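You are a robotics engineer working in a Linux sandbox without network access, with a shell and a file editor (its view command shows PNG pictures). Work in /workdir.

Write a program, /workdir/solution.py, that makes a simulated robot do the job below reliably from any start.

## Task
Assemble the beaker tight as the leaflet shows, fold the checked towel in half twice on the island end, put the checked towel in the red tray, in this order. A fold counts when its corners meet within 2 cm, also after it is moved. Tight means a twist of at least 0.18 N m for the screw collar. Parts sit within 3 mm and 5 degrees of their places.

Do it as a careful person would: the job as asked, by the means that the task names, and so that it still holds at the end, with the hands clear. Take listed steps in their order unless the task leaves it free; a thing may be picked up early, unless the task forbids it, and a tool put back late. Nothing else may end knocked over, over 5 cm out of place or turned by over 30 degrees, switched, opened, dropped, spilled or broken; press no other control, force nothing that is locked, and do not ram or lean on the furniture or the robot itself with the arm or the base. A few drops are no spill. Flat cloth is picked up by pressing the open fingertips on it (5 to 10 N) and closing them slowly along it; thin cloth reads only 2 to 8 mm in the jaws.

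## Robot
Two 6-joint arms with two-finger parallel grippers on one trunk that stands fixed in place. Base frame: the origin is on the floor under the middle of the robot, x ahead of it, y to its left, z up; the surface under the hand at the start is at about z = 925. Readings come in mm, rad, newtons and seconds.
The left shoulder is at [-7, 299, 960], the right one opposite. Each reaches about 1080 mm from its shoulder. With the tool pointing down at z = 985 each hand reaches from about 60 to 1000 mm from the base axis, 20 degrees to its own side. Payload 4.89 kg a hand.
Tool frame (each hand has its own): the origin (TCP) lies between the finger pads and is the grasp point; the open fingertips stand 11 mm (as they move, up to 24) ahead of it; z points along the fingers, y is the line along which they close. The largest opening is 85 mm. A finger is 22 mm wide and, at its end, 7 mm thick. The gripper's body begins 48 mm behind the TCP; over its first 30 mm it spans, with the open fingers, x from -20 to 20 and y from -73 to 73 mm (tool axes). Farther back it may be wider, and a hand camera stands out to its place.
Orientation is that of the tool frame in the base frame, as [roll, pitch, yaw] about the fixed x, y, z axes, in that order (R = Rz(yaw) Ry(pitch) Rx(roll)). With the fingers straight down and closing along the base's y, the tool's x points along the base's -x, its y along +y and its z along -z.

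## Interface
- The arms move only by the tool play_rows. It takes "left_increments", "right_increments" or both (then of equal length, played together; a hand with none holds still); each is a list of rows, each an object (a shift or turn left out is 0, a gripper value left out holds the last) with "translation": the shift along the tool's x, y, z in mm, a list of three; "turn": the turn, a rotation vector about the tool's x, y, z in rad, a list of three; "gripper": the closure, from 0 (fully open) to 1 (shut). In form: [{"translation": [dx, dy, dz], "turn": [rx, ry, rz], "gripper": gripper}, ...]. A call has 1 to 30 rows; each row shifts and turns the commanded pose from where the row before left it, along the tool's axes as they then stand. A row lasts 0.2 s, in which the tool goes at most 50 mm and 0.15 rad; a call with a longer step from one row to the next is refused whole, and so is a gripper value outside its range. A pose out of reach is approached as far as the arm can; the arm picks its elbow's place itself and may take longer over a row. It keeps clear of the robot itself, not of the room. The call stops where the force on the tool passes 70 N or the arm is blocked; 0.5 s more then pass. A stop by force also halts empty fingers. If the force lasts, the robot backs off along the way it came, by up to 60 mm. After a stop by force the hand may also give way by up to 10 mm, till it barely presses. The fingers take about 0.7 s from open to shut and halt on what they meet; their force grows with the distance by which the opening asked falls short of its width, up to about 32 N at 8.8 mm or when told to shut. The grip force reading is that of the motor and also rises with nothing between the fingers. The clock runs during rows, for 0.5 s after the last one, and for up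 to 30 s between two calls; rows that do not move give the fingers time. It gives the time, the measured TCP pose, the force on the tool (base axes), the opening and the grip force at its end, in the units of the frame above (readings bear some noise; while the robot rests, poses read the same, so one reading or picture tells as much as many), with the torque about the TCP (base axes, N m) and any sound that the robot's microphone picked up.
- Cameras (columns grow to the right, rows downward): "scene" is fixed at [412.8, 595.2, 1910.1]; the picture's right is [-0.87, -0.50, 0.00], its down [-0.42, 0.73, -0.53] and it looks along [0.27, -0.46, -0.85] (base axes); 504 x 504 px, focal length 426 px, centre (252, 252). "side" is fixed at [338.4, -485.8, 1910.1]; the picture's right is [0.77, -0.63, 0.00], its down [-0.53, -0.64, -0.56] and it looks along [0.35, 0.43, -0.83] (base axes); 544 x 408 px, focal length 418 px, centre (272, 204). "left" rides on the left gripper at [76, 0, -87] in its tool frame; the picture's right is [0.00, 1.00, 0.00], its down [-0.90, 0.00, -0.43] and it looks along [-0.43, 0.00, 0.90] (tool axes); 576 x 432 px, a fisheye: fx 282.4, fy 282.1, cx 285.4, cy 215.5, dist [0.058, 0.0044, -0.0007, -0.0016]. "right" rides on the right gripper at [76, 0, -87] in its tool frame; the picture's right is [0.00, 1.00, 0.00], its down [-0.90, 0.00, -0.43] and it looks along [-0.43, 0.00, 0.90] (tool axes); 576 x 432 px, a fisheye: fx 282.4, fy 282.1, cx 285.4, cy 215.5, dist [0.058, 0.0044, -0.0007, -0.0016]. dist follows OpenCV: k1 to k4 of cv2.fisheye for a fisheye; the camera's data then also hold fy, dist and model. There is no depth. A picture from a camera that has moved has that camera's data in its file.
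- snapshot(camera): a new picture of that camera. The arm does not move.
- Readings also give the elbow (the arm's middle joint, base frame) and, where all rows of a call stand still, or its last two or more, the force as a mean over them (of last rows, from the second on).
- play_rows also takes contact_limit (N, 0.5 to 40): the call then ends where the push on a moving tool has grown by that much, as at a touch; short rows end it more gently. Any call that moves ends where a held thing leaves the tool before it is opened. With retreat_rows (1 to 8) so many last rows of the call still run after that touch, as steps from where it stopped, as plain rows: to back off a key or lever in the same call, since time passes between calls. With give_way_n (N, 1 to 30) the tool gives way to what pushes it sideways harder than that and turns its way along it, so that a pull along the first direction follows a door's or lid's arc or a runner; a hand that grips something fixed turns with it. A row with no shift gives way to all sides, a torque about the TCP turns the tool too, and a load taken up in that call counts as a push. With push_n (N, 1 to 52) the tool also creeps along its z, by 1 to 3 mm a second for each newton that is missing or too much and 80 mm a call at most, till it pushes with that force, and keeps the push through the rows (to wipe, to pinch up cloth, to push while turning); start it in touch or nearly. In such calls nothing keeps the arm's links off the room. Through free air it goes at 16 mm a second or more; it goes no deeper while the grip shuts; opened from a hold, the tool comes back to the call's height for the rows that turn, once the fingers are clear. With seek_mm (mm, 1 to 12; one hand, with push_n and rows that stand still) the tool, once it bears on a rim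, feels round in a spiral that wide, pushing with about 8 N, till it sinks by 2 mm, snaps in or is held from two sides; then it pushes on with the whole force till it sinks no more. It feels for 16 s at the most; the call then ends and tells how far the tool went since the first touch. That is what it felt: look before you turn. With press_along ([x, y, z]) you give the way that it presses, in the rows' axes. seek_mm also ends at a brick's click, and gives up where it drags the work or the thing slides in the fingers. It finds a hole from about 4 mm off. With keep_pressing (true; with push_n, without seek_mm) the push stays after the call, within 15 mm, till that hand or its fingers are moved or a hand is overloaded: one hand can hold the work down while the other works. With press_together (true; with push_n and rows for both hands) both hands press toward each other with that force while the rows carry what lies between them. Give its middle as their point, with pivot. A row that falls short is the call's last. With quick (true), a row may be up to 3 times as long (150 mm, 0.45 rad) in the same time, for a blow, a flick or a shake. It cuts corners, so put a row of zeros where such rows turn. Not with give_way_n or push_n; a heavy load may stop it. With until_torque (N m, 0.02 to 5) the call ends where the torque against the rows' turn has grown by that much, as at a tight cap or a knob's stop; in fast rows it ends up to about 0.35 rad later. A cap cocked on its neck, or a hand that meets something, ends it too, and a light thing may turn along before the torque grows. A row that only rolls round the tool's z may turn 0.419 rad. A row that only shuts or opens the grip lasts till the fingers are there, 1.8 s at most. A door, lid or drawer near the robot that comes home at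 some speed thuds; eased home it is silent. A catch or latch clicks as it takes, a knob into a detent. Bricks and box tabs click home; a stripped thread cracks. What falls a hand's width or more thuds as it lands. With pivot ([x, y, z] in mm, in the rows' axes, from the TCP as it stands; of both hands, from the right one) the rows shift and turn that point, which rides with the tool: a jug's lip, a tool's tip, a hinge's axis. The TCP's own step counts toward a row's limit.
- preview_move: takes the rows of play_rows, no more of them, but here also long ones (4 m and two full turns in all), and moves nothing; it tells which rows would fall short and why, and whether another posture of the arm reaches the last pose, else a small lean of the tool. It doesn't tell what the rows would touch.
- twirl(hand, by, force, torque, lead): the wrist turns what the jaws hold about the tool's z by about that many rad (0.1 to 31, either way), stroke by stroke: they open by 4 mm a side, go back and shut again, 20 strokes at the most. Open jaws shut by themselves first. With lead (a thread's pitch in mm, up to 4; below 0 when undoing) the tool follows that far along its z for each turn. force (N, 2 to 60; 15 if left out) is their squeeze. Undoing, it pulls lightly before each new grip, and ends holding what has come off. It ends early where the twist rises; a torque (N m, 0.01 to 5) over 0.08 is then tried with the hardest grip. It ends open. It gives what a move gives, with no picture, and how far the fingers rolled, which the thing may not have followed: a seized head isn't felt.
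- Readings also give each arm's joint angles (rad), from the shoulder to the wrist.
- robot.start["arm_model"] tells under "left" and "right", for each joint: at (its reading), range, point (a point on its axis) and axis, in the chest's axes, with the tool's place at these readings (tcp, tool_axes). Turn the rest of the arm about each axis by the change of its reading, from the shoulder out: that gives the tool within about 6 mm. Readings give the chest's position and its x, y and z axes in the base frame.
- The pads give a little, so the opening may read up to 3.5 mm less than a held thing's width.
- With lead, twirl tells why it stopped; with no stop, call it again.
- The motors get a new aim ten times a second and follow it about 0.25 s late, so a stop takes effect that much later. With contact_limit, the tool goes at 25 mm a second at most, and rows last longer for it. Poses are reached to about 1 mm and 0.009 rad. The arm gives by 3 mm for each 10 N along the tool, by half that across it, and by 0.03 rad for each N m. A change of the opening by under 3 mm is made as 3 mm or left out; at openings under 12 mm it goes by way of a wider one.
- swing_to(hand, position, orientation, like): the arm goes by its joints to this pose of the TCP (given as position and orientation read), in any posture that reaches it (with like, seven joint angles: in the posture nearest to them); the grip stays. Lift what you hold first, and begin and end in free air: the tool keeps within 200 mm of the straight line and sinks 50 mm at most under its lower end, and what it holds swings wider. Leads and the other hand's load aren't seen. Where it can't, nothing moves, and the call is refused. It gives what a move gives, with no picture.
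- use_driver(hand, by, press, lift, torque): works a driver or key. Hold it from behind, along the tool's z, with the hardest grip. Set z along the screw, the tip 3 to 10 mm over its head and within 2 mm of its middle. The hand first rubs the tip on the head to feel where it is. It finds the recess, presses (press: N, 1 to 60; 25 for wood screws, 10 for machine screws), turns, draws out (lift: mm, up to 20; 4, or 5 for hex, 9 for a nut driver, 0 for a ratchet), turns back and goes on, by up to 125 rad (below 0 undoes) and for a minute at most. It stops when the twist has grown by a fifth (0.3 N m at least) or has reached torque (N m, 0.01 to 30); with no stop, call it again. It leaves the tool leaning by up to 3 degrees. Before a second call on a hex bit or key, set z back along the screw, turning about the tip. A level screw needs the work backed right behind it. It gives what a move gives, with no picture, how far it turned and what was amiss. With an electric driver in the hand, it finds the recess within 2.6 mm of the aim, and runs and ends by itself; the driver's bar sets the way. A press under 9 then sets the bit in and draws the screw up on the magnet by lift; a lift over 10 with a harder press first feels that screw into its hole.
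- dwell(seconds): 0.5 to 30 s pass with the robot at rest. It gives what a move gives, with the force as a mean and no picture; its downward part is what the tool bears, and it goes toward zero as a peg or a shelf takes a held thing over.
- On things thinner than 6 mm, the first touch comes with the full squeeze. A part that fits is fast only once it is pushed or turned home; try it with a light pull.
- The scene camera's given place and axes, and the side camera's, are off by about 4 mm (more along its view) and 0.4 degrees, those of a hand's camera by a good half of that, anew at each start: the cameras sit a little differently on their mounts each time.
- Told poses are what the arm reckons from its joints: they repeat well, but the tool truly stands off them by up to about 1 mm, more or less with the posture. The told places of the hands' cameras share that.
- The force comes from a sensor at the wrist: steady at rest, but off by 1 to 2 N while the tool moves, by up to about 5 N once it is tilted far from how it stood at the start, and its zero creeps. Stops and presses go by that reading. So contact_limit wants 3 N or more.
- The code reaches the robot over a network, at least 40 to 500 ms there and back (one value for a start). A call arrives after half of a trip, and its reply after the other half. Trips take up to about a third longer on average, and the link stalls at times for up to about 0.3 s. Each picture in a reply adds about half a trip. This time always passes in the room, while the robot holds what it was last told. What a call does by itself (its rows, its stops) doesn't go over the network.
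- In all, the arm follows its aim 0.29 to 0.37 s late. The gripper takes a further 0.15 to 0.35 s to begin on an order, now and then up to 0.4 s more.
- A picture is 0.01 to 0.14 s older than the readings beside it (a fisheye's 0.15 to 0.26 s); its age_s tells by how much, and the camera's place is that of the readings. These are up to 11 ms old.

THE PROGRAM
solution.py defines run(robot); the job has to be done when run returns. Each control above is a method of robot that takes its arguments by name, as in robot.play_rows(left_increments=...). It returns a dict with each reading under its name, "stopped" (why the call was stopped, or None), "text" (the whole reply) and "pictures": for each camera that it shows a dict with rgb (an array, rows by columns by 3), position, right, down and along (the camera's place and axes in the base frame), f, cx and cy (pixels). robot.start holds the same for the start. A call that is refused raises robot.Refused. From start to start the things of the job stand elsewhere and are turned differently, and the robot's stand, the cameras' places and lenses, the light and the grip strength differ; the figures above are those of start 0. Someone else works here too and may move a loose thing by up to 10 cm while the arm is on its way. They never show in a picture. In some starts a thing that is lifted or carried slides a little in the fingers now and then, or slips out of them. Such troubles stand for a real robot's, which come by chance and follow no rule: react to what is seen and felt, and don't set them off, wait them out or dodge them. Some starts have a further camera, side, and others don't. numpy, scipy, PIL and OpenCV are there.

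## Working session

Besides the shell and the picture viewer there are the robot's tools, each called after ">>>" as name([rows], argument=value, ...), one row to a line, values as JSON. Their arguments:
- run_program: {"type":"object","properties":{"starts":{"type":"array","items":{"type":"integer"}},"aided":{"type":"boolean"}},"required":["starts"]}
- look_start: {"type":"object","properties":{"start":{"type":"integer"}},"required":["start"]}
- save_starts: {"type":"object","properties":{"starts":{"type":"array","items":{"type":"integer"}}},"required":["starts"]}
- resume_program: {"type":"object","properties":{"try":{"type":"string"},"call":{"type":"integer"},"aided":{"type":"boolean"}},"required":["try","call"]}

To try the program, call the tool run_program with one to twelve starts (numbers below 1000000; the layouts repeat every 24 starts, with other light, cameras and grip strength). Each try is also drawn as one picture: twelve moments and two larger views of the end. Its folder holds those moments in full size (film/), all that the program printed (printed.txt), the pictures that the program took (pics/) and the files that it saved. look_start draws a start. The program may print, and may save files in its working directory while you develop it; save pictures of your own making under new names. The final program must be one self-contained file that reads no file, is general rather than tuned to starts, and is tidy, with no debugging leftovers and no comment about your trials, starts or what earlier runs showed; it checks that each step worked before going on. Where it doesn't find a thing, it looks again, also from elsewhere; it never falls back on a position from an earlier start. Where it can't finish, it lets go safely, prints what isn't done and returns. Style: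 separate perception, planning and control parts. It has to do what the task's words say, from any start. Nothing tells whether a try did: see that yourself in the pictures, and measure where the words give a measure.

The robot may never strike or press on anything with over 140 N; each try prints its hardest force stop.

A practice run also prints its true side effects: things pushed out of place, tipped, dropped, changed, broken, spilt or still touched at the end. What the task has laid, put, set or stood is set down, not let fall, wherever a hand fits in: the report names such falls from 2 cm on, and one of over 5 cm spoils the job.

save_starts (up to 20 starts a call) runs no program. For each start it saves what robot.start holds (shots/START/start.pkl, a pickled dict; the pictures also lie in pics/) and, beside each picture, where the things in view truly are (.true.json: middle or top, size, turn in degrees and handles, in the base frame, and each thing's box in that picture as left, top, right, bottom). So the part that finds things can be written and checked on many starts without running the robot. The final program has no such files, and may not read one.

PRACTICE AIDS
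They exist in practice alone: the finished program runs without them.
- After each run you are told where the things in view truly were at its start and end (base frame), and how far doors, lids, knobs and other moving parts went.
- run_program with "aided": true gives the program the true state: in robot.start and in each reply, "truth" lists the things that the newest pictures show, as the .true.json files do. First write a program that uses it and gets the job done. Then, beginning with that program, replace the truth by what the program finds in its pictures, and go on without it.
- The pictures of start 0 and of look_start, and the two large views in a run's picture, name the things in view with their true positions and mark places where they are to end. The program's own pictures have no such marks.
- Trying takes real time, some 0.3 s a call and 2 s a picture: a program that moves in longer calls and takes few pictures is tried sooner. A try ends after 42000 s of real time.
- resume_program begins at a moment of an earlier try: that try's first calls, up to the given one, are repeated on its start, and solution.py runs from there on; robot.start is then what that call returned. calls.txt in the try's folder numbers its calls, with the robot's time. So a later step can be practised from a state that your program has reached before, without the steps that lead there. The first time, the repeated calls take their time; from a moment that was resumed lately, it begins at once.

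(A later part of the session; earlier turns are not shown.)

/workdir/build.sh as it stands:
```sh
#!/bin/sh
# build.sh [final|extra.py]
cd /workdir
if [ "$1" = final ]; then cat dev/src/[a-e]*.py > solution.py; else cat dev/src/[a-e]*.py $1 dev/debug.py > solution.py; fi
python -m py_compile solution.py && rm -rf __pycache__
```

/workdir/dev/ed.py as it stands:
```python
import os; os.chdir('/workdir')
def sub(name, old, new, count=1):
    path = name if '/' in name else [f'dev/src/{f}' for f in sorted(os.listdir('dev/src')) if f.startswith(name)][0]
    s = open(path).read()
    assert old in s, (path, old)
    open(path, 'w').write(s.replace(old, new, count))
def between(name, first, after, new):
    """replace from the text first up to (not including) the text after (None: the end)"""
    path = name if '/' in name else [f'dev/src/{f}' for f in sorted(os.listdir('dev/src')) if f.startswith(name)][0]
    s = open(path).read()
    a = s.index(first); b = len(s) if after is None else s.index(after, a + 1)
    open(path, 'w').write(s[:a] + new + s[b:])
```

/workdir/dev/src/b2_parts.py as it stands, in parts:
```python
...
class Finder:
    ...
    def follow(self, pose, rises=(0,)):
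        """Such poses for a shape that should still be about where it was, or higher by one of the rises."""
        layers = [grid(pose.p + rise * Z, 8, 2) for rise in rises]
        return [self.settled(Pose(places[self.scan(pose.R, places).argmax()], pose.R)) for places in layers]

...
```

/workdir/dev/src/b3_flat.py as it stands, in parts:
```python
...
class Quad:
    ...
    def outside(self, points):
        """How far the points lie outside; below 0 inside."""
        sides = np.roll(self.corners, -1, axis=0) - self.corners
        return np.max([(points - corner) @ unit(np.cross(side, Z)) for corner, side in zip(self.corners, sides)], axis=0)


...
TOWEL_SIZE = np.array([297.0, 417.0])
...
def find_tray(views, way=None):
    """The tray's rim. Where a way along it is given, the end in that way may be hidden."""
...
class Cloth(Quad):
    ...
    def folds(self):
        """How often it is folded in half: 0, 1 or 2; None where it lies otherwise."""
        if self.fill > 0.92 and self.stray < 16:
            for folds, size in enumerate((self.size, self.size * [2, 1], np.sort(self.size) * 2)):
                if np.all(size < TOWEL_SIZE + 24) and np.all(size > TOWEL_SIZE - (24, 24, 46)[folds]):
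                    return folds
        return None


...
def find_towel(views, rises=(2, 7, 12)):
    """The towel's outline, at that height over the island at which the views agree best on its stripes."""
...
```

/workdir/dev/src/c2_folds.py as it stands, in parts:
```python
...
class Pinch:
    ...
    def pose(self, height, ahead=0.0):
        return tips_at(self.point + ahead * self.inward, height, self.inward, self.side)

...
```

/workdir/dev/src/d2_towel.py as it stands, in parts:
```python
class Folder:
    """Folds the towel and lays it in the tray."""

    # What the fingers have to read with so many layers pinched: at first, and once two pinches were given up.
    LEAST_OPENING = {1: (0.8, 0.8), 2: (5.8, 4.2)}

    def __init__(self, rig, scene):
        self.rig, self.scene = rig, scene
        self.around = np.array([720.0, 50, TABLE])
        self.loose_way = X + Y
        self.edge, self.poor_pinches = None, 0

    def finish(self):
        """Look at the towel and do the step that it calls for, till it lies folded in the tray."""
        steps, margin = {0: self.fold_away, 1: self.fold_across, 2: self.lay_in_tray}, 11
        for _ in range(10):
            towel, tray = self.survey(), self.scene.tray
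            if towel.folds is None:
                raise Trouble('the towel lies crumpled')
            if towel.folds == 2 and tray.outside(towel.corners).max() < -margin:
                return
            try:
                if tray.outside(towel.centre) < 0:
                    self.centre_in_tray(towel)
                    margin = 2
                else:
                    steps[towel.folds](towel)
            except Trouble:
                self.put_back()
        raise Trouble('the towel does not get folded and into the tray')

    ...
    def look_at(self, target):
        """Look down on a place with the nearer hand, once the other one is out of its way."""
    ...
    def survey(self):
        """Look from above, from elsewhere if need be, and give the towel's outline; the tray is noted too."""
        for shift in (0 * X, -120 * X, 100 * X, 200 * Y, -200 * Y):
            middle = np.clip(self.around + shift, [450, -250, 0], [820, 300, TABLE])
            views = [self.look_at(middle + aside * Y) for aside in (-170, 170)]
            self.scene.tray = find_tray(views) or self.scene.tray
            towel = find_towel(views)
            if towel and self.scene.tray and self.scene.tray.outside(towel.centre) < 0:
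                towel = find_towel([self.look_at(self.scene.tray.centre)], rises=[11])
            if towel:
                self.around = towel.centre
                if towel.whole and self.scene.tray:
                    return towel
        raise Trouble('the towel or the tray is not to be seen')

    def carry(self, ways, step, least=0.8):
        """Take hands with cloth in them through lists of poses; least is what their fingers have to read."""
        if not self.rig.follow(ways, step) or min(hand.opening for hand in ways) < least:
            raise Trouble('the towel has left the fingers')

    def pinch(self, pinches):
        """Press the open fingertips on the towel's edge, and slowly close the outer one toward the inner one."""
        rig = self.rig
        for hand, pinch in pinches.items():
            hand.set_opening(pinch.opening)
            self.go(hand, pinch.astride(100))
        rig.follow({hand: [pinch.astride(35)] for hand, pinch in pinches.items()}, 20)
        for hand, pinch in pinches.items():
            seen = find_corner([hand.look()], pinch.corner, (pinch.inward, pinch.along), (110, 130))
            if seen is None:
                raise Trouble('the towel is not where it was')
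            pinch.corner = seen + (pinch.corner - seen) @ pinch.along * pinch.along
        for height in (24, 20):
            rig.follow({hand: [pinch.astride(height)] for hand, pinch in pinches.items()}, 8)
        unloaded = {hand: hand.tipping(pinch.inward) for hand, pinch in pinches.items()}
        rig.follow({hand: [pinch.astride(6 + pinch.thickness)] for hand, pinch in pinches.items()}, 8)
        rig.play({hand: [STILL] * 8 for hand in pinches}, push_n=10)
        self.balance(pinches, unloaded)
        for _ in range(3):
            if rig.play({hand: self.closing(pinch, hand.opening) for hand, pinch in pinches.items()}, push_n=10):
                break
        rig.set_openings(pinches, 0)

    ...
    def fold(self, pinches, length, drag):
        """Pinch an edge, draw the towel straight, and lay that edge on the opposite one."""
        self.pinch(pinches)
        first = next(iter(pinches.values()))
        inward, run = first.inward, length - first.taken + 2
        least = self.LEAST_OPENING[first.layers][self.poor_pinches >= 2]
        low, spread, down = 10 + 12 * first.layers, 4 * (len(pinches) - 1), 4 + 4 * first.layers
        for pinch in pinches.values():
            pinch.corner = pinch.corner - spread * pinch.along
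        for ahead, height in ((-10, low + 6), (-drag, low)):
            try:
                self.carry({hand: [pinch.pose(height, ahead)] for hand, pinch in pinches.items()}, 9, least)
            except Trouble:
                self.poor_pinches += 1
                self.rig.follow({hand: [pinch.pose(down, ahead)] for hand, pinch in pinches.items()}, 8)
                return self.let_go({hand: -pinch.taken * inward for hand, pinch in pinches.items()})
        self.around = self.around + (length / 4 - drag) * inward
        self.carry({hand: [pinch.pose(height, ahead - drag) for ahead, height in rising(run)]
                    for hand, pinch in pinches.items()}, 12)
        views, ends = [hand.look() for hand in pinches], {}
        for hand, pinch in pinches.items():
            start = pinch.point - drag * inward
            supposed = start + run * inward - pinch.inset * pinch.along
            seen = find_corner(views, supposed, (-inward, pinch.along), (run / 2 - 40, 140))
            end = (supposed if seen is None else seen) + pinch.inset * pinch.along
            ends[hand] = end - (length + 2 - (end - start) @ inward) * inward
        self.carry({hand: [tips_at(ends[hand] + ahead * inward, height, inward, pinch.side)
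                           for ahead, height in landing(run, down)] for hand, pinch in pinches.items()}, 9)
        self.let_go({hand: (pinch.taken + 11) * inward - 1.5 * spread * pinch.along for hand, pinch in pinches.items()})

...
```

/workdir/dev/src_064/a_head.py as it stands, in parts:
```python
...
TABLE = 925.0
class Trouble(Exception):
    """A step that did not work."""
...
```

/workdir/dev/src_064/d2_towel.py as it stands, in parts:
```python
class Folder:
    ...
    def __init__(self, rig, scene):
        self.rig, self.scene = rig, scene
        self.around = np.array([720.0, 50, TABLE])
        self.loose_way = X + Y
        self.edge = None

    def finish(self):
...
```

```bash
cd /workdir && cat dev/src/d1_beaker.py
```

```text
@dataclass
class Load:
    """A part between the fingers: its pose in the tool frame, the opening that it reads, and the one asked for."""
    shape: Shape
    held: Pose
    width: float
    asked: float


class Handler:
    """Finds, takes and puts down the beaker's parts with one hand."""

    LONGEST_SLIDE = 45.0

    def __init__(self, hand, scene):
        self.hand, self.scene, self.load = hand, scene, None

    def go(self, goal, step=45.0):
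        self.hand.go(goal, self.scene.obstacles(), self.load and self.load.held(self.load.shape.points), step)

    def look(self):
        view = self.hand.look()
        view.carried = [(self.load.shape, view.tool @ self.load.held)] if self.load else []
        return view

    def views_of(self, target, distance, yaws):
        views = []
        for yaw in yaws:
            self.go(looking_at(target, yaw, distance + 60 * bool(self.load), self.hand.mount, self.hand.arm))
            if not self.load and self.hand.opening < WIDEST - 5:
                self.hand.set_opening(WIDEST)
            views.append(self.look())
        return views

    def search(self, shape, views, centre, radius, toppled=True):
        floors = [TABLE, BOARD_TOP] + [BOARD_TOP + RING_ON_POST] * (shape is RING)
        return Finder(shape, views, self.scene.others(shape)).search(centre, radius, floors, toppled)

    def survey(self):
        """Find the board, what stands around it and, as far as they show, the parts."""
        scene = self.scene
        for middle in ([760, -330], [700, -450], [700, -150]):
            views = self.views_of(at_height(middle, TABLE), 400, (0.9, -0.9, 0))
            scene.board = find_board(views)
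            if scene.board:
                break
        else:
            raise Trouble('the board with the parts is not to be seen')
        scene.clutter = find_clutter(views)
        for shape in (RING, CUP, COLLAR, POST, SPOUT, COVER):
            pose, support = scene.likeliest(shape, self.search(shape, views, scene.board.centre, 200, toppled=False))
            if support > shape.sure:
                scene.note(shape, pose)

    def close_views(self, shape):
        """Two near views of a shape, from the side on which less stands in the way."""
        middle = self.scene.poses[shape](shape.middle)
        offsets = self.scene.obstacles(shape, *self.scene.fitted) - middle
        in_way = lambda yaw: np.sum(norm(offsets - np.outer(offsets[:, 2], Z - 0.5 * heading(yaw))) < 45)
        yaws = min([(0.9, -0.9), (1.7, 0), (0, -1.7)], key=lambda pair: sum(map(in_way, pair)))
        return self.views_of(middle, 230 + 0.4 * shape.height, yaws)

    def confirm(self, shape):
        """Look from near by where a shape is noted, and correct the note. Gives the views if it is there."""
        scene = self.scene
        for _ in range(3):
            views, noted = self.close_views(shape), scene.poses[shape]
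            finder = Finder(shape, views, scene.hiding(shape))
            fits = finder.follow(noted, (0, 10, 20) if scene.on_cup(shape) else (0,))
            pose, support = scene.likeliest(shape, fits + self.search(shape, views, noted.p, 110))
            if shape is CUP and pose.axis[2] > 0.999:
                pose, support = finder.refine(scene.standing(pose), [3, 3, 0.1], 1e-4, (3, 2, 1, 1))
            if support < shape.sure - 0.1:
                break
            scene.note(shape, pose)
            if norm(pose(shape.middle) - noted(shape.middle)) < 30:
                return views if support > shape.sure else None
        return None

    def locate(self, shape):
        """Find a shape, if need be by looking round for it, and give two near views of it."""
        scene = self.scene
        last = scene.poses[shape].p if shape in scene.poses else scene.board.centre
        places = [last, scene.board.centre] + [last + 260 * heading(a) for a in np.radians([90, -90, 180, 45, -45])]
        views = shape in scene.poses and self.confirm(shape)
        while places and not views:
            place = at_height(np.clip(places.pop(0)[:2], [430, -650], [850, 100]), TABLE)
            fits = self.search(shape, self.views_of(place, 380, (0.9, 0, -0.9)), place, 230)
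            pose, support = scene.likeliest(shape, fits)
            if support > shape.sure - 0.1:
                scene.note(shape, pose)
                views = self.confirm(shape)
        if not views:
            raise Trouble(f'the {shape.name} is not to be found')
        return views

    def still_there(self, shape, view):
        return Finder(shape, [view], self.scene.hiding(shape)).support(self.scene.poses[shape]) > 0.19

    def check_load(self):
        """Measure how the held part sits in the fingers, and give the view."""
        view, load = self.look(), self.load
        pose, support = Finder(load.shape, [view]).refine_held(view.tool @ load.held, view.tool)
        if abs(self.hand.opening - load.width) > 4 or support < 0.1:
            self.abandon()
            raise Trouble(f'the {load.shape.name} has slipped')
        change = norm(pose(load.shape.points) - view.tool(load.held(load.shape.points))).max()
        if support > 0.2 and (change > 2.5 or not load.shape.round):
            if load.shape.round and angle_between(pose.axis, view.tool.R @ load.held.axis) < 0.04:
                pose = Pose(pose(load.shape.middle), view.tool.R @ load.held.R) @ Pose(-load.shape.middle)
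            load.held, view.carried = view.tool.inverse() @ pose, [(load.shape, pose)]
        return view

    def take(self, shape, grip, views):
        """Close the fingers on a located shape and lift it a little."""
        hand, scene, first = self.hand, self.scene, self.scene.poses[shape]
        hand.set_opening(grip.opening)
        brink = 8 + tip_ahead(grip.opening) - (grip.tool.inverse()(shape.points)[:, 2].min() if shape.round else 0)
        self.go(backed_off(first @ grip.tool, brink + 30))
        hand.move(backed_off(first @ grip.tool, brink), step=5, contact_limit=6)
        last = self.look()
        pose, _ = Finder(shape, views + [last], scene.hiding(shape)).settled(first)
        if shape.round:
            pose = Pose(pose.p, turn_onto(first.axis, pose.axis) @ first.R)
        scene.poses[shape], tool = pose, pose @ grip.tool
        if self.still_there(shape, last):
            hand.trim(backed_off(tool, brink))
            if hand.move(tool, step=5, contact_limit=6) or norm(hand.pose.p - tool.p) < 2.5:
                asked = grip.width - 3 if shape is COVER else 0
                hand.set_opening(asked)
                if max(asked + 1, grip.width - 3.5) < hand.opening < grip.width + 3.5:
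                    held = hand.pose.inverse() @ pose if shape.round else grip.held.inverse()
                    self.load = Load(shape, held, hand.opening, asked)
                    del scene.poses[shape]
                    hand.rise(18)
                    return self.check_load()
                hand.set_opening(grip.opening)
        scene.misses.append(tool)
        hand.move(backed_off(tool, brink + 30), step=20)
        raise Trouble(f'the fingers have missed the {shape.name}')

    def tool_for(self, target):
        return target @ self.load.held.inverse()

    def lower_onto(self, target, beyond):
        """Lower the held part from just above to a pose, and on till it touches. Gives how far above it stops."""
        self.hand.move(self.tool_for(target).shifted(-beyond * Z), step=2.5, contact_limit=4)
        return self.height_over(target)

    def height_over(self, target):
        return self.hand.pose(self.load.held.p)[2] - target.p[2]

    def release(self):
        load, self.load = self.load, None
        self.scene.note(load.shape, self.hand.pose @ load.held)
        self.hand.set_opening(load.width + 16)
        self.hand.move(backed_off(self.hand.pose, 55), step=15)

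    def put_down(self, target):
        self.go(self.tool_for(target).shifted(25 * Z), 25)
        self.check_load()
        self.hand.trim(self.tool_for(target).shifted(10 * Z))
        self.lower_onto(target, 15)
        self.release()

    def set_down_blindly(self):
        """Lower the held part onto the island, however far it may have slid down in the fingers."""
        hand, load, slide = self.hand, self.load, self.LONGEST_SLIDE * Z
        pose = hand.pose @ load.held
        with suppress(Trouble):
            target = self.within_reach(restings(load.shape, pose.R, self.scene.free_spot(120)))
            lowest = hand.pose.inverse()(pose(load.shape.points) - slide)
            hand.go(self.tool_for(target).shifted(slide), self.scene.obstacles(), lowest, 20)
        pose = hand.pose @ load.held
        self.lower_onto(resting(load.shape, pose.R, at_height(pose(load.shape.middle), TABLE)), 3)
        self.release()

    def abandon(self):
        """Set down what still hangs in the fingers; where they have lost it, note where to look for it."""
        load, scene = self.load, self.scene
        if load and self.hand.opening > load.asked + 1:
            self.set_down_blindly()
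        elif load:
            shape, pose, self.load = load.shape, self.hand.pose @ load.held, None
            over_cup = shape is not CUP and norm((pose.p - scene.poses[CUP].p)[:2]) < 25
            scene.note(shape, scene.seat(shape, pose.R) if over_cup else resting(shape, np.eye(3), at_height(pose.p, TABLE)))

    def fetch(self, shape):
        """Have a part in the hand, held so that it can be fitted. One that lies awkwardly is first laid anew."""
        arm, scene = self.hand.arm, self.scene
        if self.load and self.load.shape is shape:
            return self.check_load()
        self.abandon()
        for _ in range(4):
            views = self.locate(shape)
            pose, spot = scene.poses[shape], scene.free_spot(130, shape)
            grip = choose_grip(shape, pose, grips_for(shape), scene, arm)
            if grip:
                return self.take(shape, grip, views)
            plan = turning(shape, pose, spot, scene, arm) or righting(shape, pose, spot, scene, arm)
            if plan:
                self.lay_anew(shape, *plan, views)
            else:
                self.make_room(shape)
        raise Trouble(f'the {shape.name} cannot be taken as it lies')

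    def lay_anew(self, shape, grip, target, views):
        try:
            self.take(shape, grip, views)
            self.put_down(target)
        finally:
            self.abandon()

    def make_room(self, shape):
        """Take away the loose part that stands nearest to a shape."""
        arm, scene = self.hand.arm, self.scene

        def distance(other):
            return norm(scene.poses[other](other.middle) - scene.poses[shape](shape.middle))

        other = min((other for other, _ in scene.others(shape, POST, CUP, *scene.fitted)), key=distance, default=None)
        views = other and distance(other) < 130 and self.locate(other)
        grip = views and distance(other) < 130 and choose_grip(other, scene.poses[other], grips_for(other), scene, arm)
        if not grip:
            raise Trouble(f'the {shape.name} cannot be taken as it lies')
        self.take(other, grip, views)
        self.put_down(self.upright_at(scene.free_spot(130) + other.height * Z))

    def within_reach(self, targets):
        """The first of these poses that the arm can bring the held part to."""
        for target in targets:
            tool = self.tool_for(target)
            if self.hand.arm.reaches(tool, tool.shifted(90 * Z), obstacles=self.scene.obstacles()):
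                return target
        raise Trouble(f'the place of the {self.load.shape.name} is out of reach')

    def upright_at(self, place):
        """A pose of the held part with its top at that place."""
        return self.within_reach(Pose(place, R) for R in upright_turns(self.load.shape, self.load.held, self.hand.pose))


class Assembler(Handler):
    """Puts the beaker together."""

    ENTRY = {RING: 22, SPOUT: 9, COLLAR: 10, COVER: 8}
    WISHED_TWIST, LEAST_TWIST = 0.30, 0.22

    def __init__(self, hand, scene):
        super().__init__(hand, scene)
        self.cup_aside = self.tight = False

    def assemble(self):
        """Work through the leaflet; after a mishap, go on from where things then stand."""
        self.survey()
        for tries_left in reversed(range(16)):
            try:
                return self.carry_on()
            except Trouble:
                if not tries_left:
                    raise

    def carry_on(self):
        if not self.cup_aside or self.scene.poses[CUP].axis[2] < 0.999:
            self.stand_cup_aside()
        for shape in (RING, SPOUT, COLLAR):
            if shape not in self.scene.fitted:
                self.fit(shape)
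        if not self.tight:
            self.tighten()
            self.tight = True
        self.close_cover()

    def stand_cup_aside(self):
        """Stand the cup on the bare island, where the hand has room and the towel will pass it by."""
        self.cup_aside = False
        self.fetch(CUP)
        self.put_down(self.upright_at(self.scene.free_spot(110) + CUP.height * Z))
        self.cup_aside = True

    def aim(self, shape):
        """Bring the held part just over its seat on the cup, and give that seat."""
        scene, views = self.scene, []
        for rise, aside in ((55, 90), (8, 0)):
            seat = self.upright_at(scene.seat(shape).p)
            tool = self.tool_for(seat)
            self.go(tool.shifted((self.ENTRY[shape] + rise) * Z + aside * at_height(tool.R[:, 1], 0)), 25)
            views.append(self.check_load())
            cup, support = Finder(CUP, views, scene.others(CUP)).refine(scene.poses[CUP], [3, 3, 0.2], 1e-4)
            scene.note(CUP, cup if support > 0.2 else scene.poses[CUP])
            if support < 0.2 or not self.still_there(CUP, views[-1]):
                self.locate(CUP)
                raise Trouble('the cup keeps moving')
        seat = scene.seat(shape, seat.R)
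        self.hand.trim(self.tool_for(seat).shifted((self.ENTRY[shape] + 3) * Z))
        return seat

    def hook_on(self, seat, low):
        """Start the held part on the rim slantwise, and give its seat as it then lies."""
        hand = self.hand
        above, beside, drawn, level = hooking(seat, MOUTHS[self.load.shape], low)
        hand.rise(6)
        hand.move(self.tool_for(above), step=5)
        hand.trim(self.tool_for(above))
        hand.move(self.tool_for(beside), step=1.0, contact_limit=3)
        dip = self.height_over(drawn) * Z
        hand.move(self.tool_for(drawn.shifted(dip + 0.3 * Z)), step=1.0)
        hand.move(*(self.tool_for(drawn.toward(level, share).shifted(dip)) for share in np.linspace(0.2, 1, 5)))
        return Pose(at_height(level.p, seat.p[2]), seat.R)

    def slip_on(self, seat):
        """Lower the held part onto its seat; slantwise, where it catches on the rim."""
        hand, shape = self.hand, self.load.shape
        ahead = unit(at_height(hand.pose.R[:, 0] * np.sign(hand.pose.R[0, 0]), 0))
        for low in (None, ahead, np.cross(Z, ahead), -ahead):
            if self.lower_onto(seat if low is None else self.hook_on(seat, low), 3) > 2.5:
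                if shape is not RING:
                    hand.press(10)
                    hand.ease()
                if self.height_over(seat) > 2.5:
                    self.check_load()
            if self.height_over(seat) < 4:
                return
        hand.rise(30)
        self.abandon()
        raise Trouble(f'the {shape.name} does not go onto the cup')

    def put_on(self, shape):
        self.fetch(shape)
        self.slip_on(self.aim(shape))
        self.release()

    def sits(self, shape):
        """Look whether a part that is supposed to be on the cup sits in its place there."""
        scene = self.scene
        if not scene.on_cup(shape):
            return False
        views = self.locate(CUP)
        seat = scene.seat(shape, scene.poses[shape].R)
        pose, support = Finder(shape, views).settled(seat)
        if support < 0.25 or norm(pose.p - seat.p) > 4.5 or angle_between(pose.axis, Z) > 0.1:
            return False
        scene.poses[shape] = Pose(seat.p, pose.R)
        return True

    def fit(self, shape):
        """Put a part on the cup, and see that it sits there."""
        if not self.sits(shape):
            self.put_on(shape)
            if not self.sits(shape):
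                raise Trouble(f'the {shape.name} does not sit in its place')
        self.scene.fitted.append(shape)

    def grip_collar(self):
        """Grip the collar by its upper step, with the wrist turned back for a long stroke."""
        hand, top = self.hand, self.scene.poses[COLLAR].p
        bearing = np.arctan2(*(top - hand.arm.points[0])[1::-1])
        tool = Pose(top + (tip_ahead(COLLAR_STEP_WIDTH) - COLLAR_STEP_HEIGHT + 1.5) * Z, pointing_down(bearing + 2.2))
        hand.set_opening(70)
        self.go(tool.shifted(35 * Z))
        if self.still_there(COLLAR, self.look()) and hand.move(tool.shifted(3 * Z), step=5, contact_limit=6):
            hand.trim(tool)
            hand.set_opening(0)
            if abs(hand.opening - COLLAR_STEP_WIDTH) < 2.5:
                return
            hand.set_opening(70)
        hand.rise(40)
        self.locate(CUP)
        raise Trouble('the fingers have missed the collar')

    def tighten(self):
        """Screw the collar down. The fingertips push on its ledge, which keeps the cup from turning along."""
        hand, scene = self.hand, self.scene
        for _ in range(4):
            self.grip_collar()
            rest, twist = hand.read('moment')[2], 0.0
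            hand.press(35)
            if not hand.play([{'turn': [0, 0, 0.15]}] * 30, push_n=35, until_torque=0.08):
                hand.press(52)
                for _ in range(11):
                    hand.play([{'turn': [0, 0, 0.025]}] * 3, push_n=52)
                    twist = max(twist, hand.read('moment')[2] - rest)
                    if twist > self.WISHED_TWIST:
                        break
            hand.ease()
            top = hand.pose.p + (COLLAR_STEP_HEIGHT - tip_ahead(COLLAR_STEP_WIDTH)) * Z
            scene.note(CUP, Pose(at_height(top, scene.poses[CUP].p[2])))
            scene.poses[COLLAR] = Pose(top)
            hand.set_opening(70)
            hand.rise(35)
            if twist > self.LEAST_TWIST and top[2] - scene.poses[CUP].p[2] < TIGHT_COLLAR + 1.8:
                return
        raise Trouble('the collar does not come tight')

    def close_cover(self):
        """Put the cover on and press it home with the fingertips, till it snaps."""
        hand = self.hand
        self.fetch(COVER)
        hand.rig.sounds = ''
        self.put_on(COVER)
        if 'snap' in hand.rig.sounds:
            return
        tool = Pose(self.scene.poses[COVER].p + tip_ahead(10) * Z, pointing_down())
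        self.go(tool.shifted(25 * Z))
        hand.set_opening(10)
        hand.trim(tool.shifted(20 * Z))
        if self.still_there(COVER, self.look()) and not hand.move(tool.shifted(-12 * Z), step=2.5, contact_limit=4):
            for force in (15, 30, 42, 52):
                hand.press(force, 8)
                if 'snap' in hand.rig.sounds:
                    break
            hand.ease()
        snapped = 'snap' in hand.rig.sounds
        hand.rise(60)
        hand.set_opening(WIDEST)
        if not snapped:
            self.locate(CUP)
            raise Trouble('the cover does not snap on')
```

```bash
cd /workdir && python - <<'EOF'
import sys; sys.path.insert(0,'dev')
from ed import *
sub('d2','''    # What the fingers have to read with so many layers pinched: at first, and once two pinches were given up.
    LEAST_OPENING = {1: (0.8, 0.8), 2: (5.8, 4.2)}
''','''    # The least and the most that the fingers read with so many layers properly pinched.
    READINGS = {1: (0.8, 9.5), 2: (3.8, 9.5)}
''')
sub('d2','''        self.edge, self.poor_pinches = None, 0
''','''        self.edge = None
''')
sub('d2','''            if towel.folds is None:
                raise Trouble('the towel lies crumpled')
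''','')
between('d2','''        for shift in (0 * X, -120 * X''','''    def pinch(''','''        for shift in (0 * X, -120 * X, 100 * X, 200 * Y, -200 * Y):
            middle = np.clip(self.around + shift, [450, -250, 0], [820, 300, TABLE])
            views = [self.look_at(middle + aside * Y) for aside in (-170, 170)]
            self.scene.tray = find_tray(views) or self.scene.tray
            towel = find_towel(views)
            if towel and self.scene.tray and self.scene.tray.outside(towel.centre) < 0:
                towel = find_towel([self.look_at(self.scene.tray.centre)], rises=[11])
            if towel:
                self.around = towel.centre
                if towel.whole and towel.folds is not None and self.scene.tray:
                    return towel
        raise Trouble('the towel lies crumpled' if towel and towel.whole else 'the towel or the tray is not to be seen')

    def carry(self, ways, step, readings=(0.8, 20)):
        """Take hands with cloth in them through lists of poses; their fingers have to read within these bounds."""
        if not self.rig.follow(ways, step) or not all(readings[0] < hand.opening < readings[1] for hand in ways):
            raise Trouble('the fingers do not hold the towel well')

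''')
sub('d2','''        least = self.LEAST_OPENING[first.layers][self.poor_pinches >= 2]
''','')
sub('d2','''                self.carry({hand: [pinch.pose(height, ahead)] for hand, pinch in pinches.items()}, 9, least)
            except Trouble:
                self.poor_pinches += 1
''','''                self.carry({hand: [pinch.pose(height, ahead)] for hand, pinch in pinches.items()}, 9,
                           self.READINGS[first.layers])
            except Trouble:
''')
sub('b3','np.all(size < TOWEL_SIZE + 24)','np.all(size < TOWEL_SIZE + 28)')
EOF
./build.sh
```

```text
(no output)
```

>>> run_program(starts=[51,52,53,54,55,56,57,58,59,60,61,72], aided=true)

```text
start 51: the program ran to its end; ended at 810 s after 397 calls; force stops 0; side effects: none; picture: runs/071_start51/film.png
truly, at the start (base frame, mm): beaker cup middle [692.0, -198.0, 990.0], turned -141.0 degrees; handle ring middle [934.0, -303.0, 958.0], turned -25.0 degrees; spout middle [805.0, -150.0, 957.0], turned 168.0 degrees; screw collar middle [685.0, -284.0, 948.0], turned -92.0 degrees; spout cover middle [763.0, -283.0, 959.0], turned 178.0 degrees; checked towel middle [821.0, 110.0, 926.0], its own corners [[670.0, 313.0, 926.0], [673.0, -98.0, 926.0], [973.0, -95.0, 926.0], [967.0, 316.0, 926.0]], 100% lying open; island end top [740.0, -13.0, 925.0], turned -90.0 degrees; tray top [805.0, 442.0, 929.0], turned -91.0 degrees
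truly, at the end (base frame, mm): beaker cup middle [524.0, -350.0, 978.0], turned -150.0 degrees; handle ring middle [524.0, -350.0, 993.0], turned -9.0 degrees; spout middle [525.0, -350.0, 1044.0], turned 156.0 degrees; screw collar middle [524.0, -350.0, 1030.0], turned 55.0 degrees; spout cover middle [524.0, -350.0, 1056.0], turned 178.0 degrees; checked towel middle [792.0, 449.0, 932.0], its own corners [[696.0, 518.0, 932.0], [696.0, 519.0, 933.0], [701.0, 517.0, 941.0], [696.0, 520.0, 930.0]], 27% lying open; island end top [740.0, -13.0, 925.0], turned -90.0 degrees; tray top [805.0, 442.0, 929.0], turned -91.0 degrees; red tray middle [805.0, 442.0, 942.0], turned -91.0 degrees; beaker leaflet middle [1120.0, 338.0, 1058.0], turned -90.0 degrees
truly, parts that move: island top drawer slides from 0 (shut) to 428 (open) mm: 0 at the start, 0 to 0 on the way, 0 at the end; island second drawer slides from 0 (shut) to 428 (open) mm: 0 at the start, 0 to 0 on the way, 0 at the end

start 52: the program ran to its end; ended at 830 s after 445 calls; force stops 0; side effects: none; picture: runs/071_start52/film.png
truly, at the start (base frame, mm): beaker cup middle [638.0, -254.0, 990.0], turned 75.0 degrees; handle ring middle [885.0, -362.0, 958.0], turned -5.0 degrees; spout middle [751.0, -206.0, 957.0], turned 46.0 degrees; screw collar middle [625.0, -342.0, 948.0], turned 136.0 degrees; spout cover middle [748.0, -347.0, 959.0], turned -147.0 degrees; checked towel middle [737.0, 69.0, 926.0], its own corners [[602.0, 284.0, 926.0], [573.0, -127.0, 926.0], [872.0, -148.0, 926.0], [899.0, 263.0, 926.0]], 100% lying open; island end top [690.0, -62.0, 925.0], turned -90.0 degrees; tray top [709.0, 400.0, 929.0], turned -98.0 degrees; orange t-shirt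 middle [711.0, -539.0, 955.0], its own corners (two of the hem, then the upper outer ends) [[679.0, -550.0, 934.0], [705.0, -557.0, 926.0], [769.0, -625.0, 926.0], [684.0, -439.0, 927.0]], the middle of its top edge [755.0, -522.0, 927.0], 21% lying open; drying board middle [757.0, -269.0, 957.0], turned -94.0 degrees
truly, at the end (base frame, mm): beaker cup middle [484.0, -381.0, 978.0], turned 63.0 degrees; handle ring middle [484.0, -381.0, 993.0], turned -7.0 degrees; spout middle [484.0, -381.0, 1044.0], turned 29.0 degrees; screw collar middle [484.0, -381.0, 1030.0], turned -51.0 degrees; spout cover middle [484.0, -381.0, 1056.0], turned -145.0 degrees; checked towel middle [701.0, 411.0, 932.0], its own corners [[612.0, 488.0, 932.0], [614.0, 492.0, 933.0], [614.0, 491.0, 937.0], [611.0, 490.0, 930.0]], 26% lying open; island end top [690.0, -62.0, 925.0], turned -90.0 degrees; tray top [709.0, 400.0, 929.0], turned -98.0 degrees; red tray middle [709.0, 400.0, 942.0], turned -98.0 degrees; beaker leaflet middle [1028.0, 285.0, 1058.0], turned -92.0 degrees; orange t-shirt middle [711.0, -539.0, 955.0], its own corners (two of the hem, then the upper outer ends) [[679.0, -550.0, 934.0], [705.0, -557.0, 926.0], [769.0, -625.0, 926.0], [684.0, -439.0, 927.0]], the middle of its top edge [755.0, -522.0, 927.0], 21% lying open
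truly, parts that move: island second drawer slides from 0 (shut) to 428 (open) mm: 0 at the start, 0 to 0 on the way, 0 at the end

start 53: the program ran to its end; ended at 809 s after 402 calls; force stops 0; side effects: none; picture: runs/071_start53/film.png
truly, at the start (base frame, mm): beaker cup middle [600.0, -352.0, 990.0], turned 93.0 degrees; handle ring middle [904.0, -478.0, 958.0], turned -176.0 degrees; spout middle [759.0, -401.0, 957.0], turned -134.0 degrees; screw collar middle [612.0, -454.0, 948.0], turned 146.0 degrees; spout cover middle [733.0, -537.0, 959.0], turned 4.0 degrees; checked towel middle [779.0, -86.0, 926.0], its own corners [[618.0, 111.0, 926.0], [641.0, -301.0, 926.0], [940.0, -284.0, 926.0], [916.0, 127.0, 926.0]], 100% lying open; island end top [690.0, -212.0, 925.0], turned -90.0 degrees; tray top [720.0, 247.0, 929.0], turned -91.0 degrees
truly, at the end (base frame, mm): beaker cup middle [488.0, -549.0, 978.0], turned 92.0 degrees; handle ring middle [488.0, -548.0, 993.0], turned 179.0 degrees; spout middle [487.0, -549.0, 1044.0], turned -143.0 degrees; screw collar middle [488.0, -549.0, 1030.0], turned -57.0 degrees; spout cover middle [488.0, -549.0, 1056.0], turned 30.0 degrees; checked towel middle [709.0, 252.0, 932.0], its own corners [[618.0, 329.0, 931.0], [614.0, 325.0, 932.0], [617.0, 324.0, 936.0], [619.0, 330.0, 930.0]], 27% lying open; island end top [690.0, -212.0, 925.0], turned -90.0 degrees; tray top [720.0, 247.0, 929.0], turned -91.0 degrees; red tray middle [720.0, 247.0, 942.0], turned -91.0 degrees; beaker leaflet middle [1071.0, 150.0, 1058.0], turned -84.0 degrees

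start 54: the program ran to its end; ended at 2310 s after 1162 calls; force stops 0; side effects: none; picture: runs/071_start54/film.png
truly, at the start (base frame, mm): beaker cup middle [556.0, -352.0, 990.0], turned 47.0 degrees; handle ring middle [859.0, -332.0, 958.0], turned 60.0 degrees; spout middle [725.0, -323.0, 957.0], turned -177.0 degrees; screw collar middle [575.0, -513.0, 948.0], turned -137.0 degrees; spout cover middle [739.0, -499.0, 959.0], turned -88.0 degrees; checked towel middle [700.0, -87.0, 926.0], its own corners [[551.0, 118.0, 926.0], [550.0, -294.0, 926.0], [850.0, -294.0, 926.0], [848.0, 117.0, 926.0]], 100% lying open; island end top [640.0, -212.0, 925.0], turned -90.0 degrees; tray top [694.0, 249.0, 929.0], turned -97.0 degrees
truly, at the end (base frame, mm): beaker cup middle [426.0, -544.0, 978.0], turned 45.0 degrees; handle ring middle [427.0, -544.0, 993.0], turned -160.0 degrees; spout middle [426.0, -544.0, 1044.0], turned 179.0 degrees; screw collar middle [426.0, -544.0, 1030.0], turned 42.0 degrees; spout cover middle [426.0, -544.0, 1056.0], turned 43.0 degrees; checked towel middle [679.0, 260.0, 932.0], its own corners [[590.0, 342.0, 931.0], [593.0, 341.0, 933.0], [595.0, 338.0, 941.0], [592.0, 343.0, 930.0]], 26% lying open; island end top [640.0, -212.0, 925.0], turned -90.0 degrees; tray top [694.0, 249.0, 929.0], turned -97.0 degrees; red tray middle [694.0, 249.0, 942.0], turned -97.0 degrees; beaker leaflet middle [1016.0, 152.0, 1058.0], turned -92.0 degrees; drying board middle [708.0, -422.0, 957.0], turned -90.0 degrees

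start 55: the program ran to its end; ended at 827 s after 416 calls; force stops 0; side effects: none; picture: runs/071_start55/film.png
truly, at the start (base frame, mm): beaker cup middle [653.0, -242.0, 990.0], turned 0.0 degrees; handle ring middle [911.0, -266.0, 949.0], turned -10.0 degrees; spout middle [780.0, -261.0, 957.0], turned -98.0 degrees; screw collar middle [640.0, -374.0, 948.0], turned -32.0 degrees; spout cover middle [765.0, -437.0, 959.0], turned -152.0 degrees; checked towel middle [800.0, 13.0, 926.0], its own corners [[651.0, 217.0, 926.0], [650.0, -194.0, 926.0], [950.0, -194.0, 926.0], [948.0, 217.0, 926.0]], 100% lying open; island end top [740.0, -113.0, 925.0], turned -90.0 degrees; tray top [695.0, 359.0, 929.0], turned -85.0 degrees
truly, at the end (base frame, mm): beaker cup middle [519.0, -446.0, 978.0], turned -5.0 degrees; handle ring middle [519.0, -447.0, 993.0], turned 177.0 degrees; spout middle [519.0, -446.0, 1044.0], turned -107.0 degrees; screw collar middle [519.0, -446.0, 1030.0], turned 156.0 degrees; spout cover middle [519.0, -446.0, 1056.0], turned -150.0 degrees; checked towel middle [683.0, 371.0, 932.0], its own corners [[578.0, 430.0, 932.0], [578.0, 428.0, 933.0], [582.0, 427.0, 940.0], [577.0, 431.0, 930.0]], 26% lying open; island end top [740.0, -113.0, 925.0], turned -90.0 degrees; tray top [695.0, 359.0, 929.0], turned -85.0 degrees; red tray middle [695.0, 359.0, 942.0], turned -85.0 degrees
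truly, parts that move: island second drawer slides from 0 (shut) to 428 (open) mm: 0 at the start, 0 to 0 on the way, 0 at the end

start 56: the program ran to its end; ended at 943 s after 448 calls; force stops 0; side effects: none; picture: runs/071_start56/film.png
truly, at the start (base frame, mm): beaker cup middle [671.0, -261.0, 990.0], turned -177.0 degrees; handle ring middle [888.0, -185.0, 942.0], turned 158.0 degrees; spout middle [772.0, -281.0, 957.0], turned -79.0 degrees; screw collar middle [670.0, -353.0, 948.0], turned -114.0 degrees; spout cover middle [779.0, -432.0, 959.0], turned 139.0 degrees; checked towel middle [800.0, 13.0, 926.0], its own corners [[651.0, 218.0, 926.0], [650.0, -194.0, 926.0], [950.0, -194.0, 926.0], [948.0, 217.0, 926.0]], 100% lying open; island end top [740.0, -112.0, 925.0], turned -90.0 degrees; tray top [718.0, 354.0, 929.0], turned -88.0 degrees
truly, at the end (base frame, mm): beaker cup middle [536.0, -487.0, 978.0], turned -175.0 degrees; handle ring middle [537.0, -486.0, 993.0], turned 1.0 degrees; spout middle [536.0, -487.0, 1044.0], turned -85.0 degrees; screw collar middle [536.0, -487.0, 1030.0], turned 50.0 degrees; spout cover middle [536.0, -487.0, 1056.0], turned 140.0 degrees; checked towel middle [704.0, 362.0, 932.0], its own corners [[605.0, 430.0, 932.0], [605.0, 428.0, 933.0], [606.0, 426.0, 937.0], [606.0, 432.0, 930.0]], 26% lying open; island end top [740.0, -112.0, 925.0], turned -90.0 degrees; tray top [718.0, 354.0, 929.0], turned -88.0 degrees; red tray middle [718.0, 354.0, 942.0], turned -88.0 degrees
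truly, parts that move: island top drawer slides from 0 (shut) to 428 (open) mm: 0 at the start, 0 to 0 on the way, 0 at the end; island second drawer slides from 0 (shut) to 428 (open) mm: 0 at the start, 0 to 0 on the way, 0 at the end

start 57: the program ran to its end; ended at 846 s after 428 calls; force stops 0; side effects: none; picture: runs/071_start57/film.png
truly, at the start (base frame, mm): beaker cup middle [603.0, -184.0, 990.0], turned 162.0 degrees; handle ring middle [797.0, -356.0, 949.0], turned 12.0 degrees; spout middle [604.0, -383.0, 957.0], turned -58.0 degrees; screw collar middle [596.0, -299.0, 948.0], turned -18.0 degrees; spout cover middle [807.0, -214.0, 959.0], turned -42.0 degrees; checked towel middle [696.0, 77.0, 926.0], its own corners [[549.0, 284.0, 926.0], [543.0, -127.0, 926.0], [843.0, -132.0, 926.0], [847.0, 280.0, 926.0]], 100% lying open; island end top [640.0, -62.0, 925.0], turned -90.0 degrees; tray top [675.0, 408.0, 929.0], turned -96.0 degrees; drying board middle [680.0, -276.0, 957.0], turned -91.0 degrees
truly, at the end (base frame, mm): beaker cup middle [416.0, -394.0, 978.0], turned 161.0 degrees; handle ring middle [416.0, -394.0, 993.0], turned 178.0 degrees; spout middle [416.0, -394.0, 1044.0], turned -61.0 degrees; screw collar middle [416.0, -394.0, 1030.0], turned 138.0 degrees; spout cover middle [416.0, -394.0, 1056.0], turned -65.0 degrees; checked towel middle [795.0, 304.0, 952.0], its own corners [[651.0, 349.0, 930.0], [825.0, 275.0, 926.0], [839.0, 113.0, 933.0], [660.0, 339.0, 937.0]], 29% lying open; island end top [640.0, -62.0, 925.0], turned -90.0 degrees; tray top [675.0, 408.0, 929.0], turned -96.0 degrees; drying board middle [680.0, -276.0, 957.0], turned -91.0 degrees; red tray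 middle [675.0, 408.0, 942.0], turned -96.0 degrees; bamboo plant middle [1164.0, -131.0, 1199.0], turned 90.0 degrees
truly, parts that move: island top drawer slides from 0 (shut) to 428 (open) mm: 0 at the start, 0 to 0 on the way, 0 at the end; island second drawer slides from 0 (shut) to 428 (open) mm: 0 at the start, 0 to 0 on the way, 0 at the end
Not done: the towel is not folded twice and in the tray (the towel or the tray is not to be seen).

start 58: the program ran to its end; ended at 818 s after 405 calls; force stops 0; side effects: none; picture: runs/071_start58/film.png
truly, at the start (base frame, mm): beaker cup middle [734.0, -408.0, 990.0], turned 115.0 degrees; handle ring middle [908.0, -355.0, 958.0], turned -156.0 degrees; spout middle [750.0, -325.0, 957.0], turned -4.0 degrees; screw collar middle [612.0, -415.0, 948.0], turned 87.0 degrees; spout cover middle [582.0, -520.0, 955.0], turned -68.0 degrees; checked towel middle [750.0, -87.0, 926.0], its own corners [[601.0, 118.0, 926.0], [600.0, -294.0, 926.0], [900.0, -294.0, 926.0], [898.0, 117.0, 926.0]], 100% lying open; island end top [690.0, -212.0, 925.0], turned -90.0 degrees; tray top [623.0, 261.0, 929.0], turned -86.0 degrees; red tray middle [623.0, 261.0, 942.0], turned -86.0 degrees
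truly, at the end (base frame, mm): beaker cup middle [472.0, -609.0, 978.0], turned 104.0 degrees; handle ring middle [472.0, -608.0, 993.0], turned -14.0 degrees; spout middle [472.0, -609.0, 1044.0], turned -18.0 degrees; screw collar middle [472.0, -609.0, 1030.0], turned -136.0 degrees; spout cover middle [472.0, -609.0, 1056.0], turned -68.0 degrees; checked towel middle [612.0, 269.0, 932.0], its own corners [[510.0, 331.0, 932.0], [512.0, 332.0, 933.0], [515.0, 329.0, 937.0], [512.0, 333.0, 930.0]], 26% lying open; island end top [690.0, -212.0, 925.0], turned -90.0 degrees; tray top [623.0, 261.0, 929.0], turned -86.0 degrees; red tray middle [623.0, 261.0, 942.0], turned -86.0 degrees
truly, parts that move: island second drawer slides from 0 (shut) to 428 (open) mm: 0 at the start, 0 to 0 on the way, 0 at the end

start 59: the program ran to its end; ended at 784 s after 403 calls; force stops 0; side effects: none; picture: runs/071_start59/film.png
truly, at the start (base frame, mm): beaker cup middle [709.0, -280.0, 990.0], turned -162.0 degrees; handle ring middle [875.0, -290.0, 964.0], turned 109.0 degrees; spout middle [801.0, -417.0, 957.0], turned -172.0 degrees; screw collar middle [609.0, -366.0, 948.0], turned -18.0 degrees; spout cover middle [612.0, -276.0, 959.0], turned -163.0 degrees; checked towel middle [716.0, 29.0, 926.0], its own corners [[569.0, 235.0, 926.0], [564.0, -176.0, 926.0], [863.0, -180.0, 926.0], [867.0, 232.0, 926.0]], 99% lying open; island end top [690.0, -113.0, 925.0], turned -90.0 degrees; tray top [682.0, 350.0, 929.0], turned -86.0 degrees
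truly, at the end (base frame, mm): beaker cup middle [475.0, -461.0, 978.0], turned -175.0 degrees; handle ring middle [475.0, -462.0, 993.0], turned -13.0 degrees; spout middle [475.0, -461.0, 1044.0], turned 174.0 degrees; screw collar middle [475.0, -461.0, 1030.0], turned 113.0 degrees; spout cover middle [475.0, -461.0, 1056.0], turned -161.0 degrees; checked towel middle [674.0, 362.0, 932.0], its own corners [[572.0, 422.0, 932.0], [573.0, 424.0, 933.0], [574.0, 423.0, 936.0], [572.0, 424.0, 930.0]], 27% lying open; island end top [690.0, -113.0, 925.0], turned -90.0 degrees; tray top [681.0, 353.0, 929.0], turned -87.0 degrees; red tray middle [681.0, 353.0, 942.0], turned -87.0 degrees; beaker leaflet middle [1032.0, 239.0, 1058.0], turned -91.0 degrees; orange t-shirt middle [711.0, -589.0, 955.0], its own corners (two of the hem, then the upper outer ends) [[679.0, -600.0, 934.0], [705.0, -607.0, 926.0], [769.0, -675.0, 926.0], [684.0, -489.0, 927.0]], the middle of its top edge [755.0, -572.0, 927.0], 21% lying open
truly, parts that move: island top drawer slides from 0 (shut) to 428 (open) mm: 0 at the start, 0 to 0 on the way, 0 at the end; island second drawer slides from 0 (shut) to 428 (open) mm: 0 at the start, 0 to 0 on the way, 0 at the end

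start 60: the program ran to its end; ended at 2061 s after 1030 calls; force stops 0; side effects: none; picture: runs/071_start60/film.png
truly, at the start (base frame, mm): beaker cup middle [610.0, -238.0, 990.0], turned -64.0 degrees; handle ring middle [816.0, -221.0, 953.0], turned 48.0 degrees; spout middle [774.0, -411.0, 952.0], turned -62.0 degrees; screw collar middle [607.0, -341.0, 948.0], turned -59.0 degrees; spout cover middle [706.0, -308.0, 959.0], turned 176.0 degrees; checked towel middle [724.0, 72.0, 926.0], its own corners [[577.0, 278.0, 926.0], [572.0, -133.0, 926.0], [872.0, -136.0, 926.0], [874.0, 275.0, 926.0]], 100% lying open; island end top [640.0, -62.0, 925.0], turned -90.0 degrees; tray top [663.0, 391.0, 929.0], turned -90.0 degrees; drying board middle [720.0, -280.0, 957.0], turned -97.0 degrees; orange t-shirt middle [661.0, -539.0, 955.0], its own corners (two of the hem, then the upper outer ends) [[629.0, -550.0, 934.0], [655.0, -557.0, 926.0], [719.0, -625.0, 926.0], [634.0, -439.0, 927.0]], the middle of its top edge [705.0, -522.0, 927.0], 21% lying open
truly, at the end (base frame, mm): beaker cup middle [446.0, -379.0, 978.0], turned -63.0 degrees; handle ring middle [445.0, -379.0, 993.0], turned -1.0 degrees; spout middle [446.0, -379.0, 1044.0], turned -66.0 degrees; screw collar middle [446.0, -379.0, 1030.0], turned 132.0 degrees; spout cover middle [426.0, -380.0, 1054.0], turned 174.0 degrees; checked towel middle [642.0, 398.0, 932.0], its own corners [[547.0, 467.0, 932.0], [548.0, 470.0, 933.0], [549.0, 469.0, 936.0], [547.0, 468.0, 930.0]], 27% lying open; island end top [640.0, -62.0, 925.0], turned -90.0 degrees; tray top [663.0, 391.0, 929.0], turned -90.0 degrees; red tray middle [663.0, 391.0, 942.0], turned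 -90.0 degrees; orange t-shirt middle [657.0, -543.0, 946.0], its own corners (two of the hem, then the upper outer ends) [[619.0, -561.0, 928.0], [651.0, -570.0, 926.0], [732.0, -626.0, 926.0], [636.0, -437.0, 926.0]], the middle of its top edge [704.0, -518.0, 927.0], 24% lying open; beaker leaflet middle [974.0, 313.0, 1058.0], turned -91.0 degrees
truly, parts that move: island top drawer slides from 0 (shut) to 428 (open) mm: 0 at the start, 0 to 0 on the way, 0 at the end; dining end stool seat turns from 0 (shut) to 360 (open) degrees: -0 at the start, -0 to -0 on the way, -0 at the end; island second drawer slides from 0 (shut) to 428 (open) mm: 0 at the start, 0 to 0 on the way, 0 at the end
Not done: the beaker is not assembled (the cover cannot be taken as it lies).

start 61: the program ran to its end; ended at 809 s after 418 calls; force stops 0; side effects: none; picture: runs/071_start61/film.png
truly, at the start (base frame, mm): beaker cup middle [678.0, -209.0, 990.0], turned -101.0 degrees; handle ring middle [876.0, -207.0, 958.0], turned 98.0 degrees; spout middle [810.0, -350.0, 957.0], turned -159.0 degrees; screw collar middle [615.0, -290.0, 948.0], turned 25.0 degrees; spout cover middle [728.0, -300.0, 959.0], turned 170.0 degrees; checked towel middle [750.0, 63.0, 926.0], its own corners [[601.0, 267.0, 926.0], [600.0, -144.0, 926.0], [900.0, -144.0, 926.0], [898.0, 267.0, 926.0]], 100% lying open; island end top [690.0, -62.0, 925.0], turned -90.0 degrees; tray top [690.0, 390.0, 929.0], turned -86.0 degrees
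truly, at the end (base frame, mm): beaker cup middle [477.0, -380.0, 978.0], turned -99.0 degrees; handle ring middle [478.0, -381.0, 993.0], turned -180.0 degrees; spout middle [477.0, -380.0, 1044.0], turned -154.0 degrees; screw collar middle [477.0, -380.0, 1030.0], turned -178.0 degrees; spout cover middle [477.0, -380.0, 1056.0], turned 169.0 degrees; checked towel middle [673.0, 396.0, 932.0], its own corners [[573.0, 458.0, 932.0], [570.0, 458.0, 933.0], [573.0, 456.0, 939.0], [572.0, 459.0, 930.0]], 26% lying open; island end top [690.0, -62.0, 925.0], turned -90.0 degrees; tray top [690.0, 390.0, 929.0], turned -86.0 degrees; red tray middle [690.0, 390.0, 942.0], turned -86.0 degrees; orange t-shirt middle [711.0, -539.0, 955.0], its own corners (two of the hem, then the upper outer ends) [[679.0, -550.0, 934.0], [705.0, -557.0, 926.0], [769.0, -625.0, 926.0], [684.0, -439.0, 927.0]], the middle of its top edge [755.0, -522.0, 927.0], 21% lying open; beaker leaflet middle [1044.0, 280.0, 1058.0], turned -92.0 degrees

start 72: the program ran to its end; ended at 1032 s after 508 calls; force stops 0; side effects: none; picture: runs/071_start72/film.png
truly, at the start (base frame, mm): beaker cup middle [552.0, -256.0, 990.0], turned 13.0 degrees; handle ring middle [827.0, -219.0, 958.0], turned -179.0 degrees; spout middle [670.0, -317.0, 957.0], turned 119.0 degrees; screw collar middle [589.0, -374.0, 948.0], turned -77.0 degrees; spout cover middle [766.0, -387.0, 959.0], turned -73.0 degrees; checked towel middle [700.0, 63.0, 926.0], its own corners [[551.0, 267.0, 926.0], [550.0, -144.0, 926.0], [850.0, -144.0, 926.0], [848.0, 267.0, 926.0]], 100% lying open; island end top [640.0, -62.0, 925.0], turned -90.0 degrees; tray top [630.0, 393.0, 929.0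], turned -87.0 degrees; drying board middle [700.0, -283.0, 957.0], turned -90.0 degrees; orange t-shirt middle [661.0, -539.0, 955.0], its own corners (two of the hem, then the upper outer ends) [[629.0, -550.0, 934.0], [655.0, -557.0, 926.0], [719.0, -625.0, 926.0], [634.0, -439.0, 927.0]], the middle of its top edge [705.0, -522.0, 927.0], 21% lying open
truly, at the end (base frame, mm): beaker cup middle [436.0, -407.0, 978.0], turned 3.0 degrees; handle ring middle [437.0, -407.0, 993.0], turned 170.0 degrees; spout middle [436.0, -408.0, 1044.0], turned 106.0 degrees; screw collar middle [436.0, -407.0, 1030.0], turned -10.0 degrees; spout cover middle [436.0, -407.0, 1056.0], turned -72.0 degrees; checked towel middle [616.0, 405.0, 932.0], its own corners [[516.0, 469.0, 932.0], [516.0, 466.0, 933.0], [519.0, 465.0, 942.0], [516.0, 469.0, 930.0]], 26% lying open; island end top [640.0, -62.0, 925.0], turned -90.0 degrees; tray top [630.0, 393.0, 929.0], turned -87.0 degrees; red tray middle [630.0, 393.0, 942.0], turned -87.0 degrees; orange t-shirt middle [661.0, -539.0, 955.0], its own corners (two of the hem, then the upper outer ends) [[629.0, -550.0, 934.0], [655.0, -557.0, 926.0], [719.0, -625.0, 926.0], [634.0, -439.0, 927.0]], the middle of its top edge [705.0, -522.0, 927.0], 21% lying open; drying board middle [700.0, -283.0, 957.0], turned -90.0 degrees
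truly, parts that move: island top drawer slides from 0 (shut) to 428 (open) mm: 0 at the start, 0 to 0 on the way, 0 at the end; island second drawer slides from 0 (shut) to 428 (open) mm: 0 at the start, 0 to 0 on the way, 0 at the end
```

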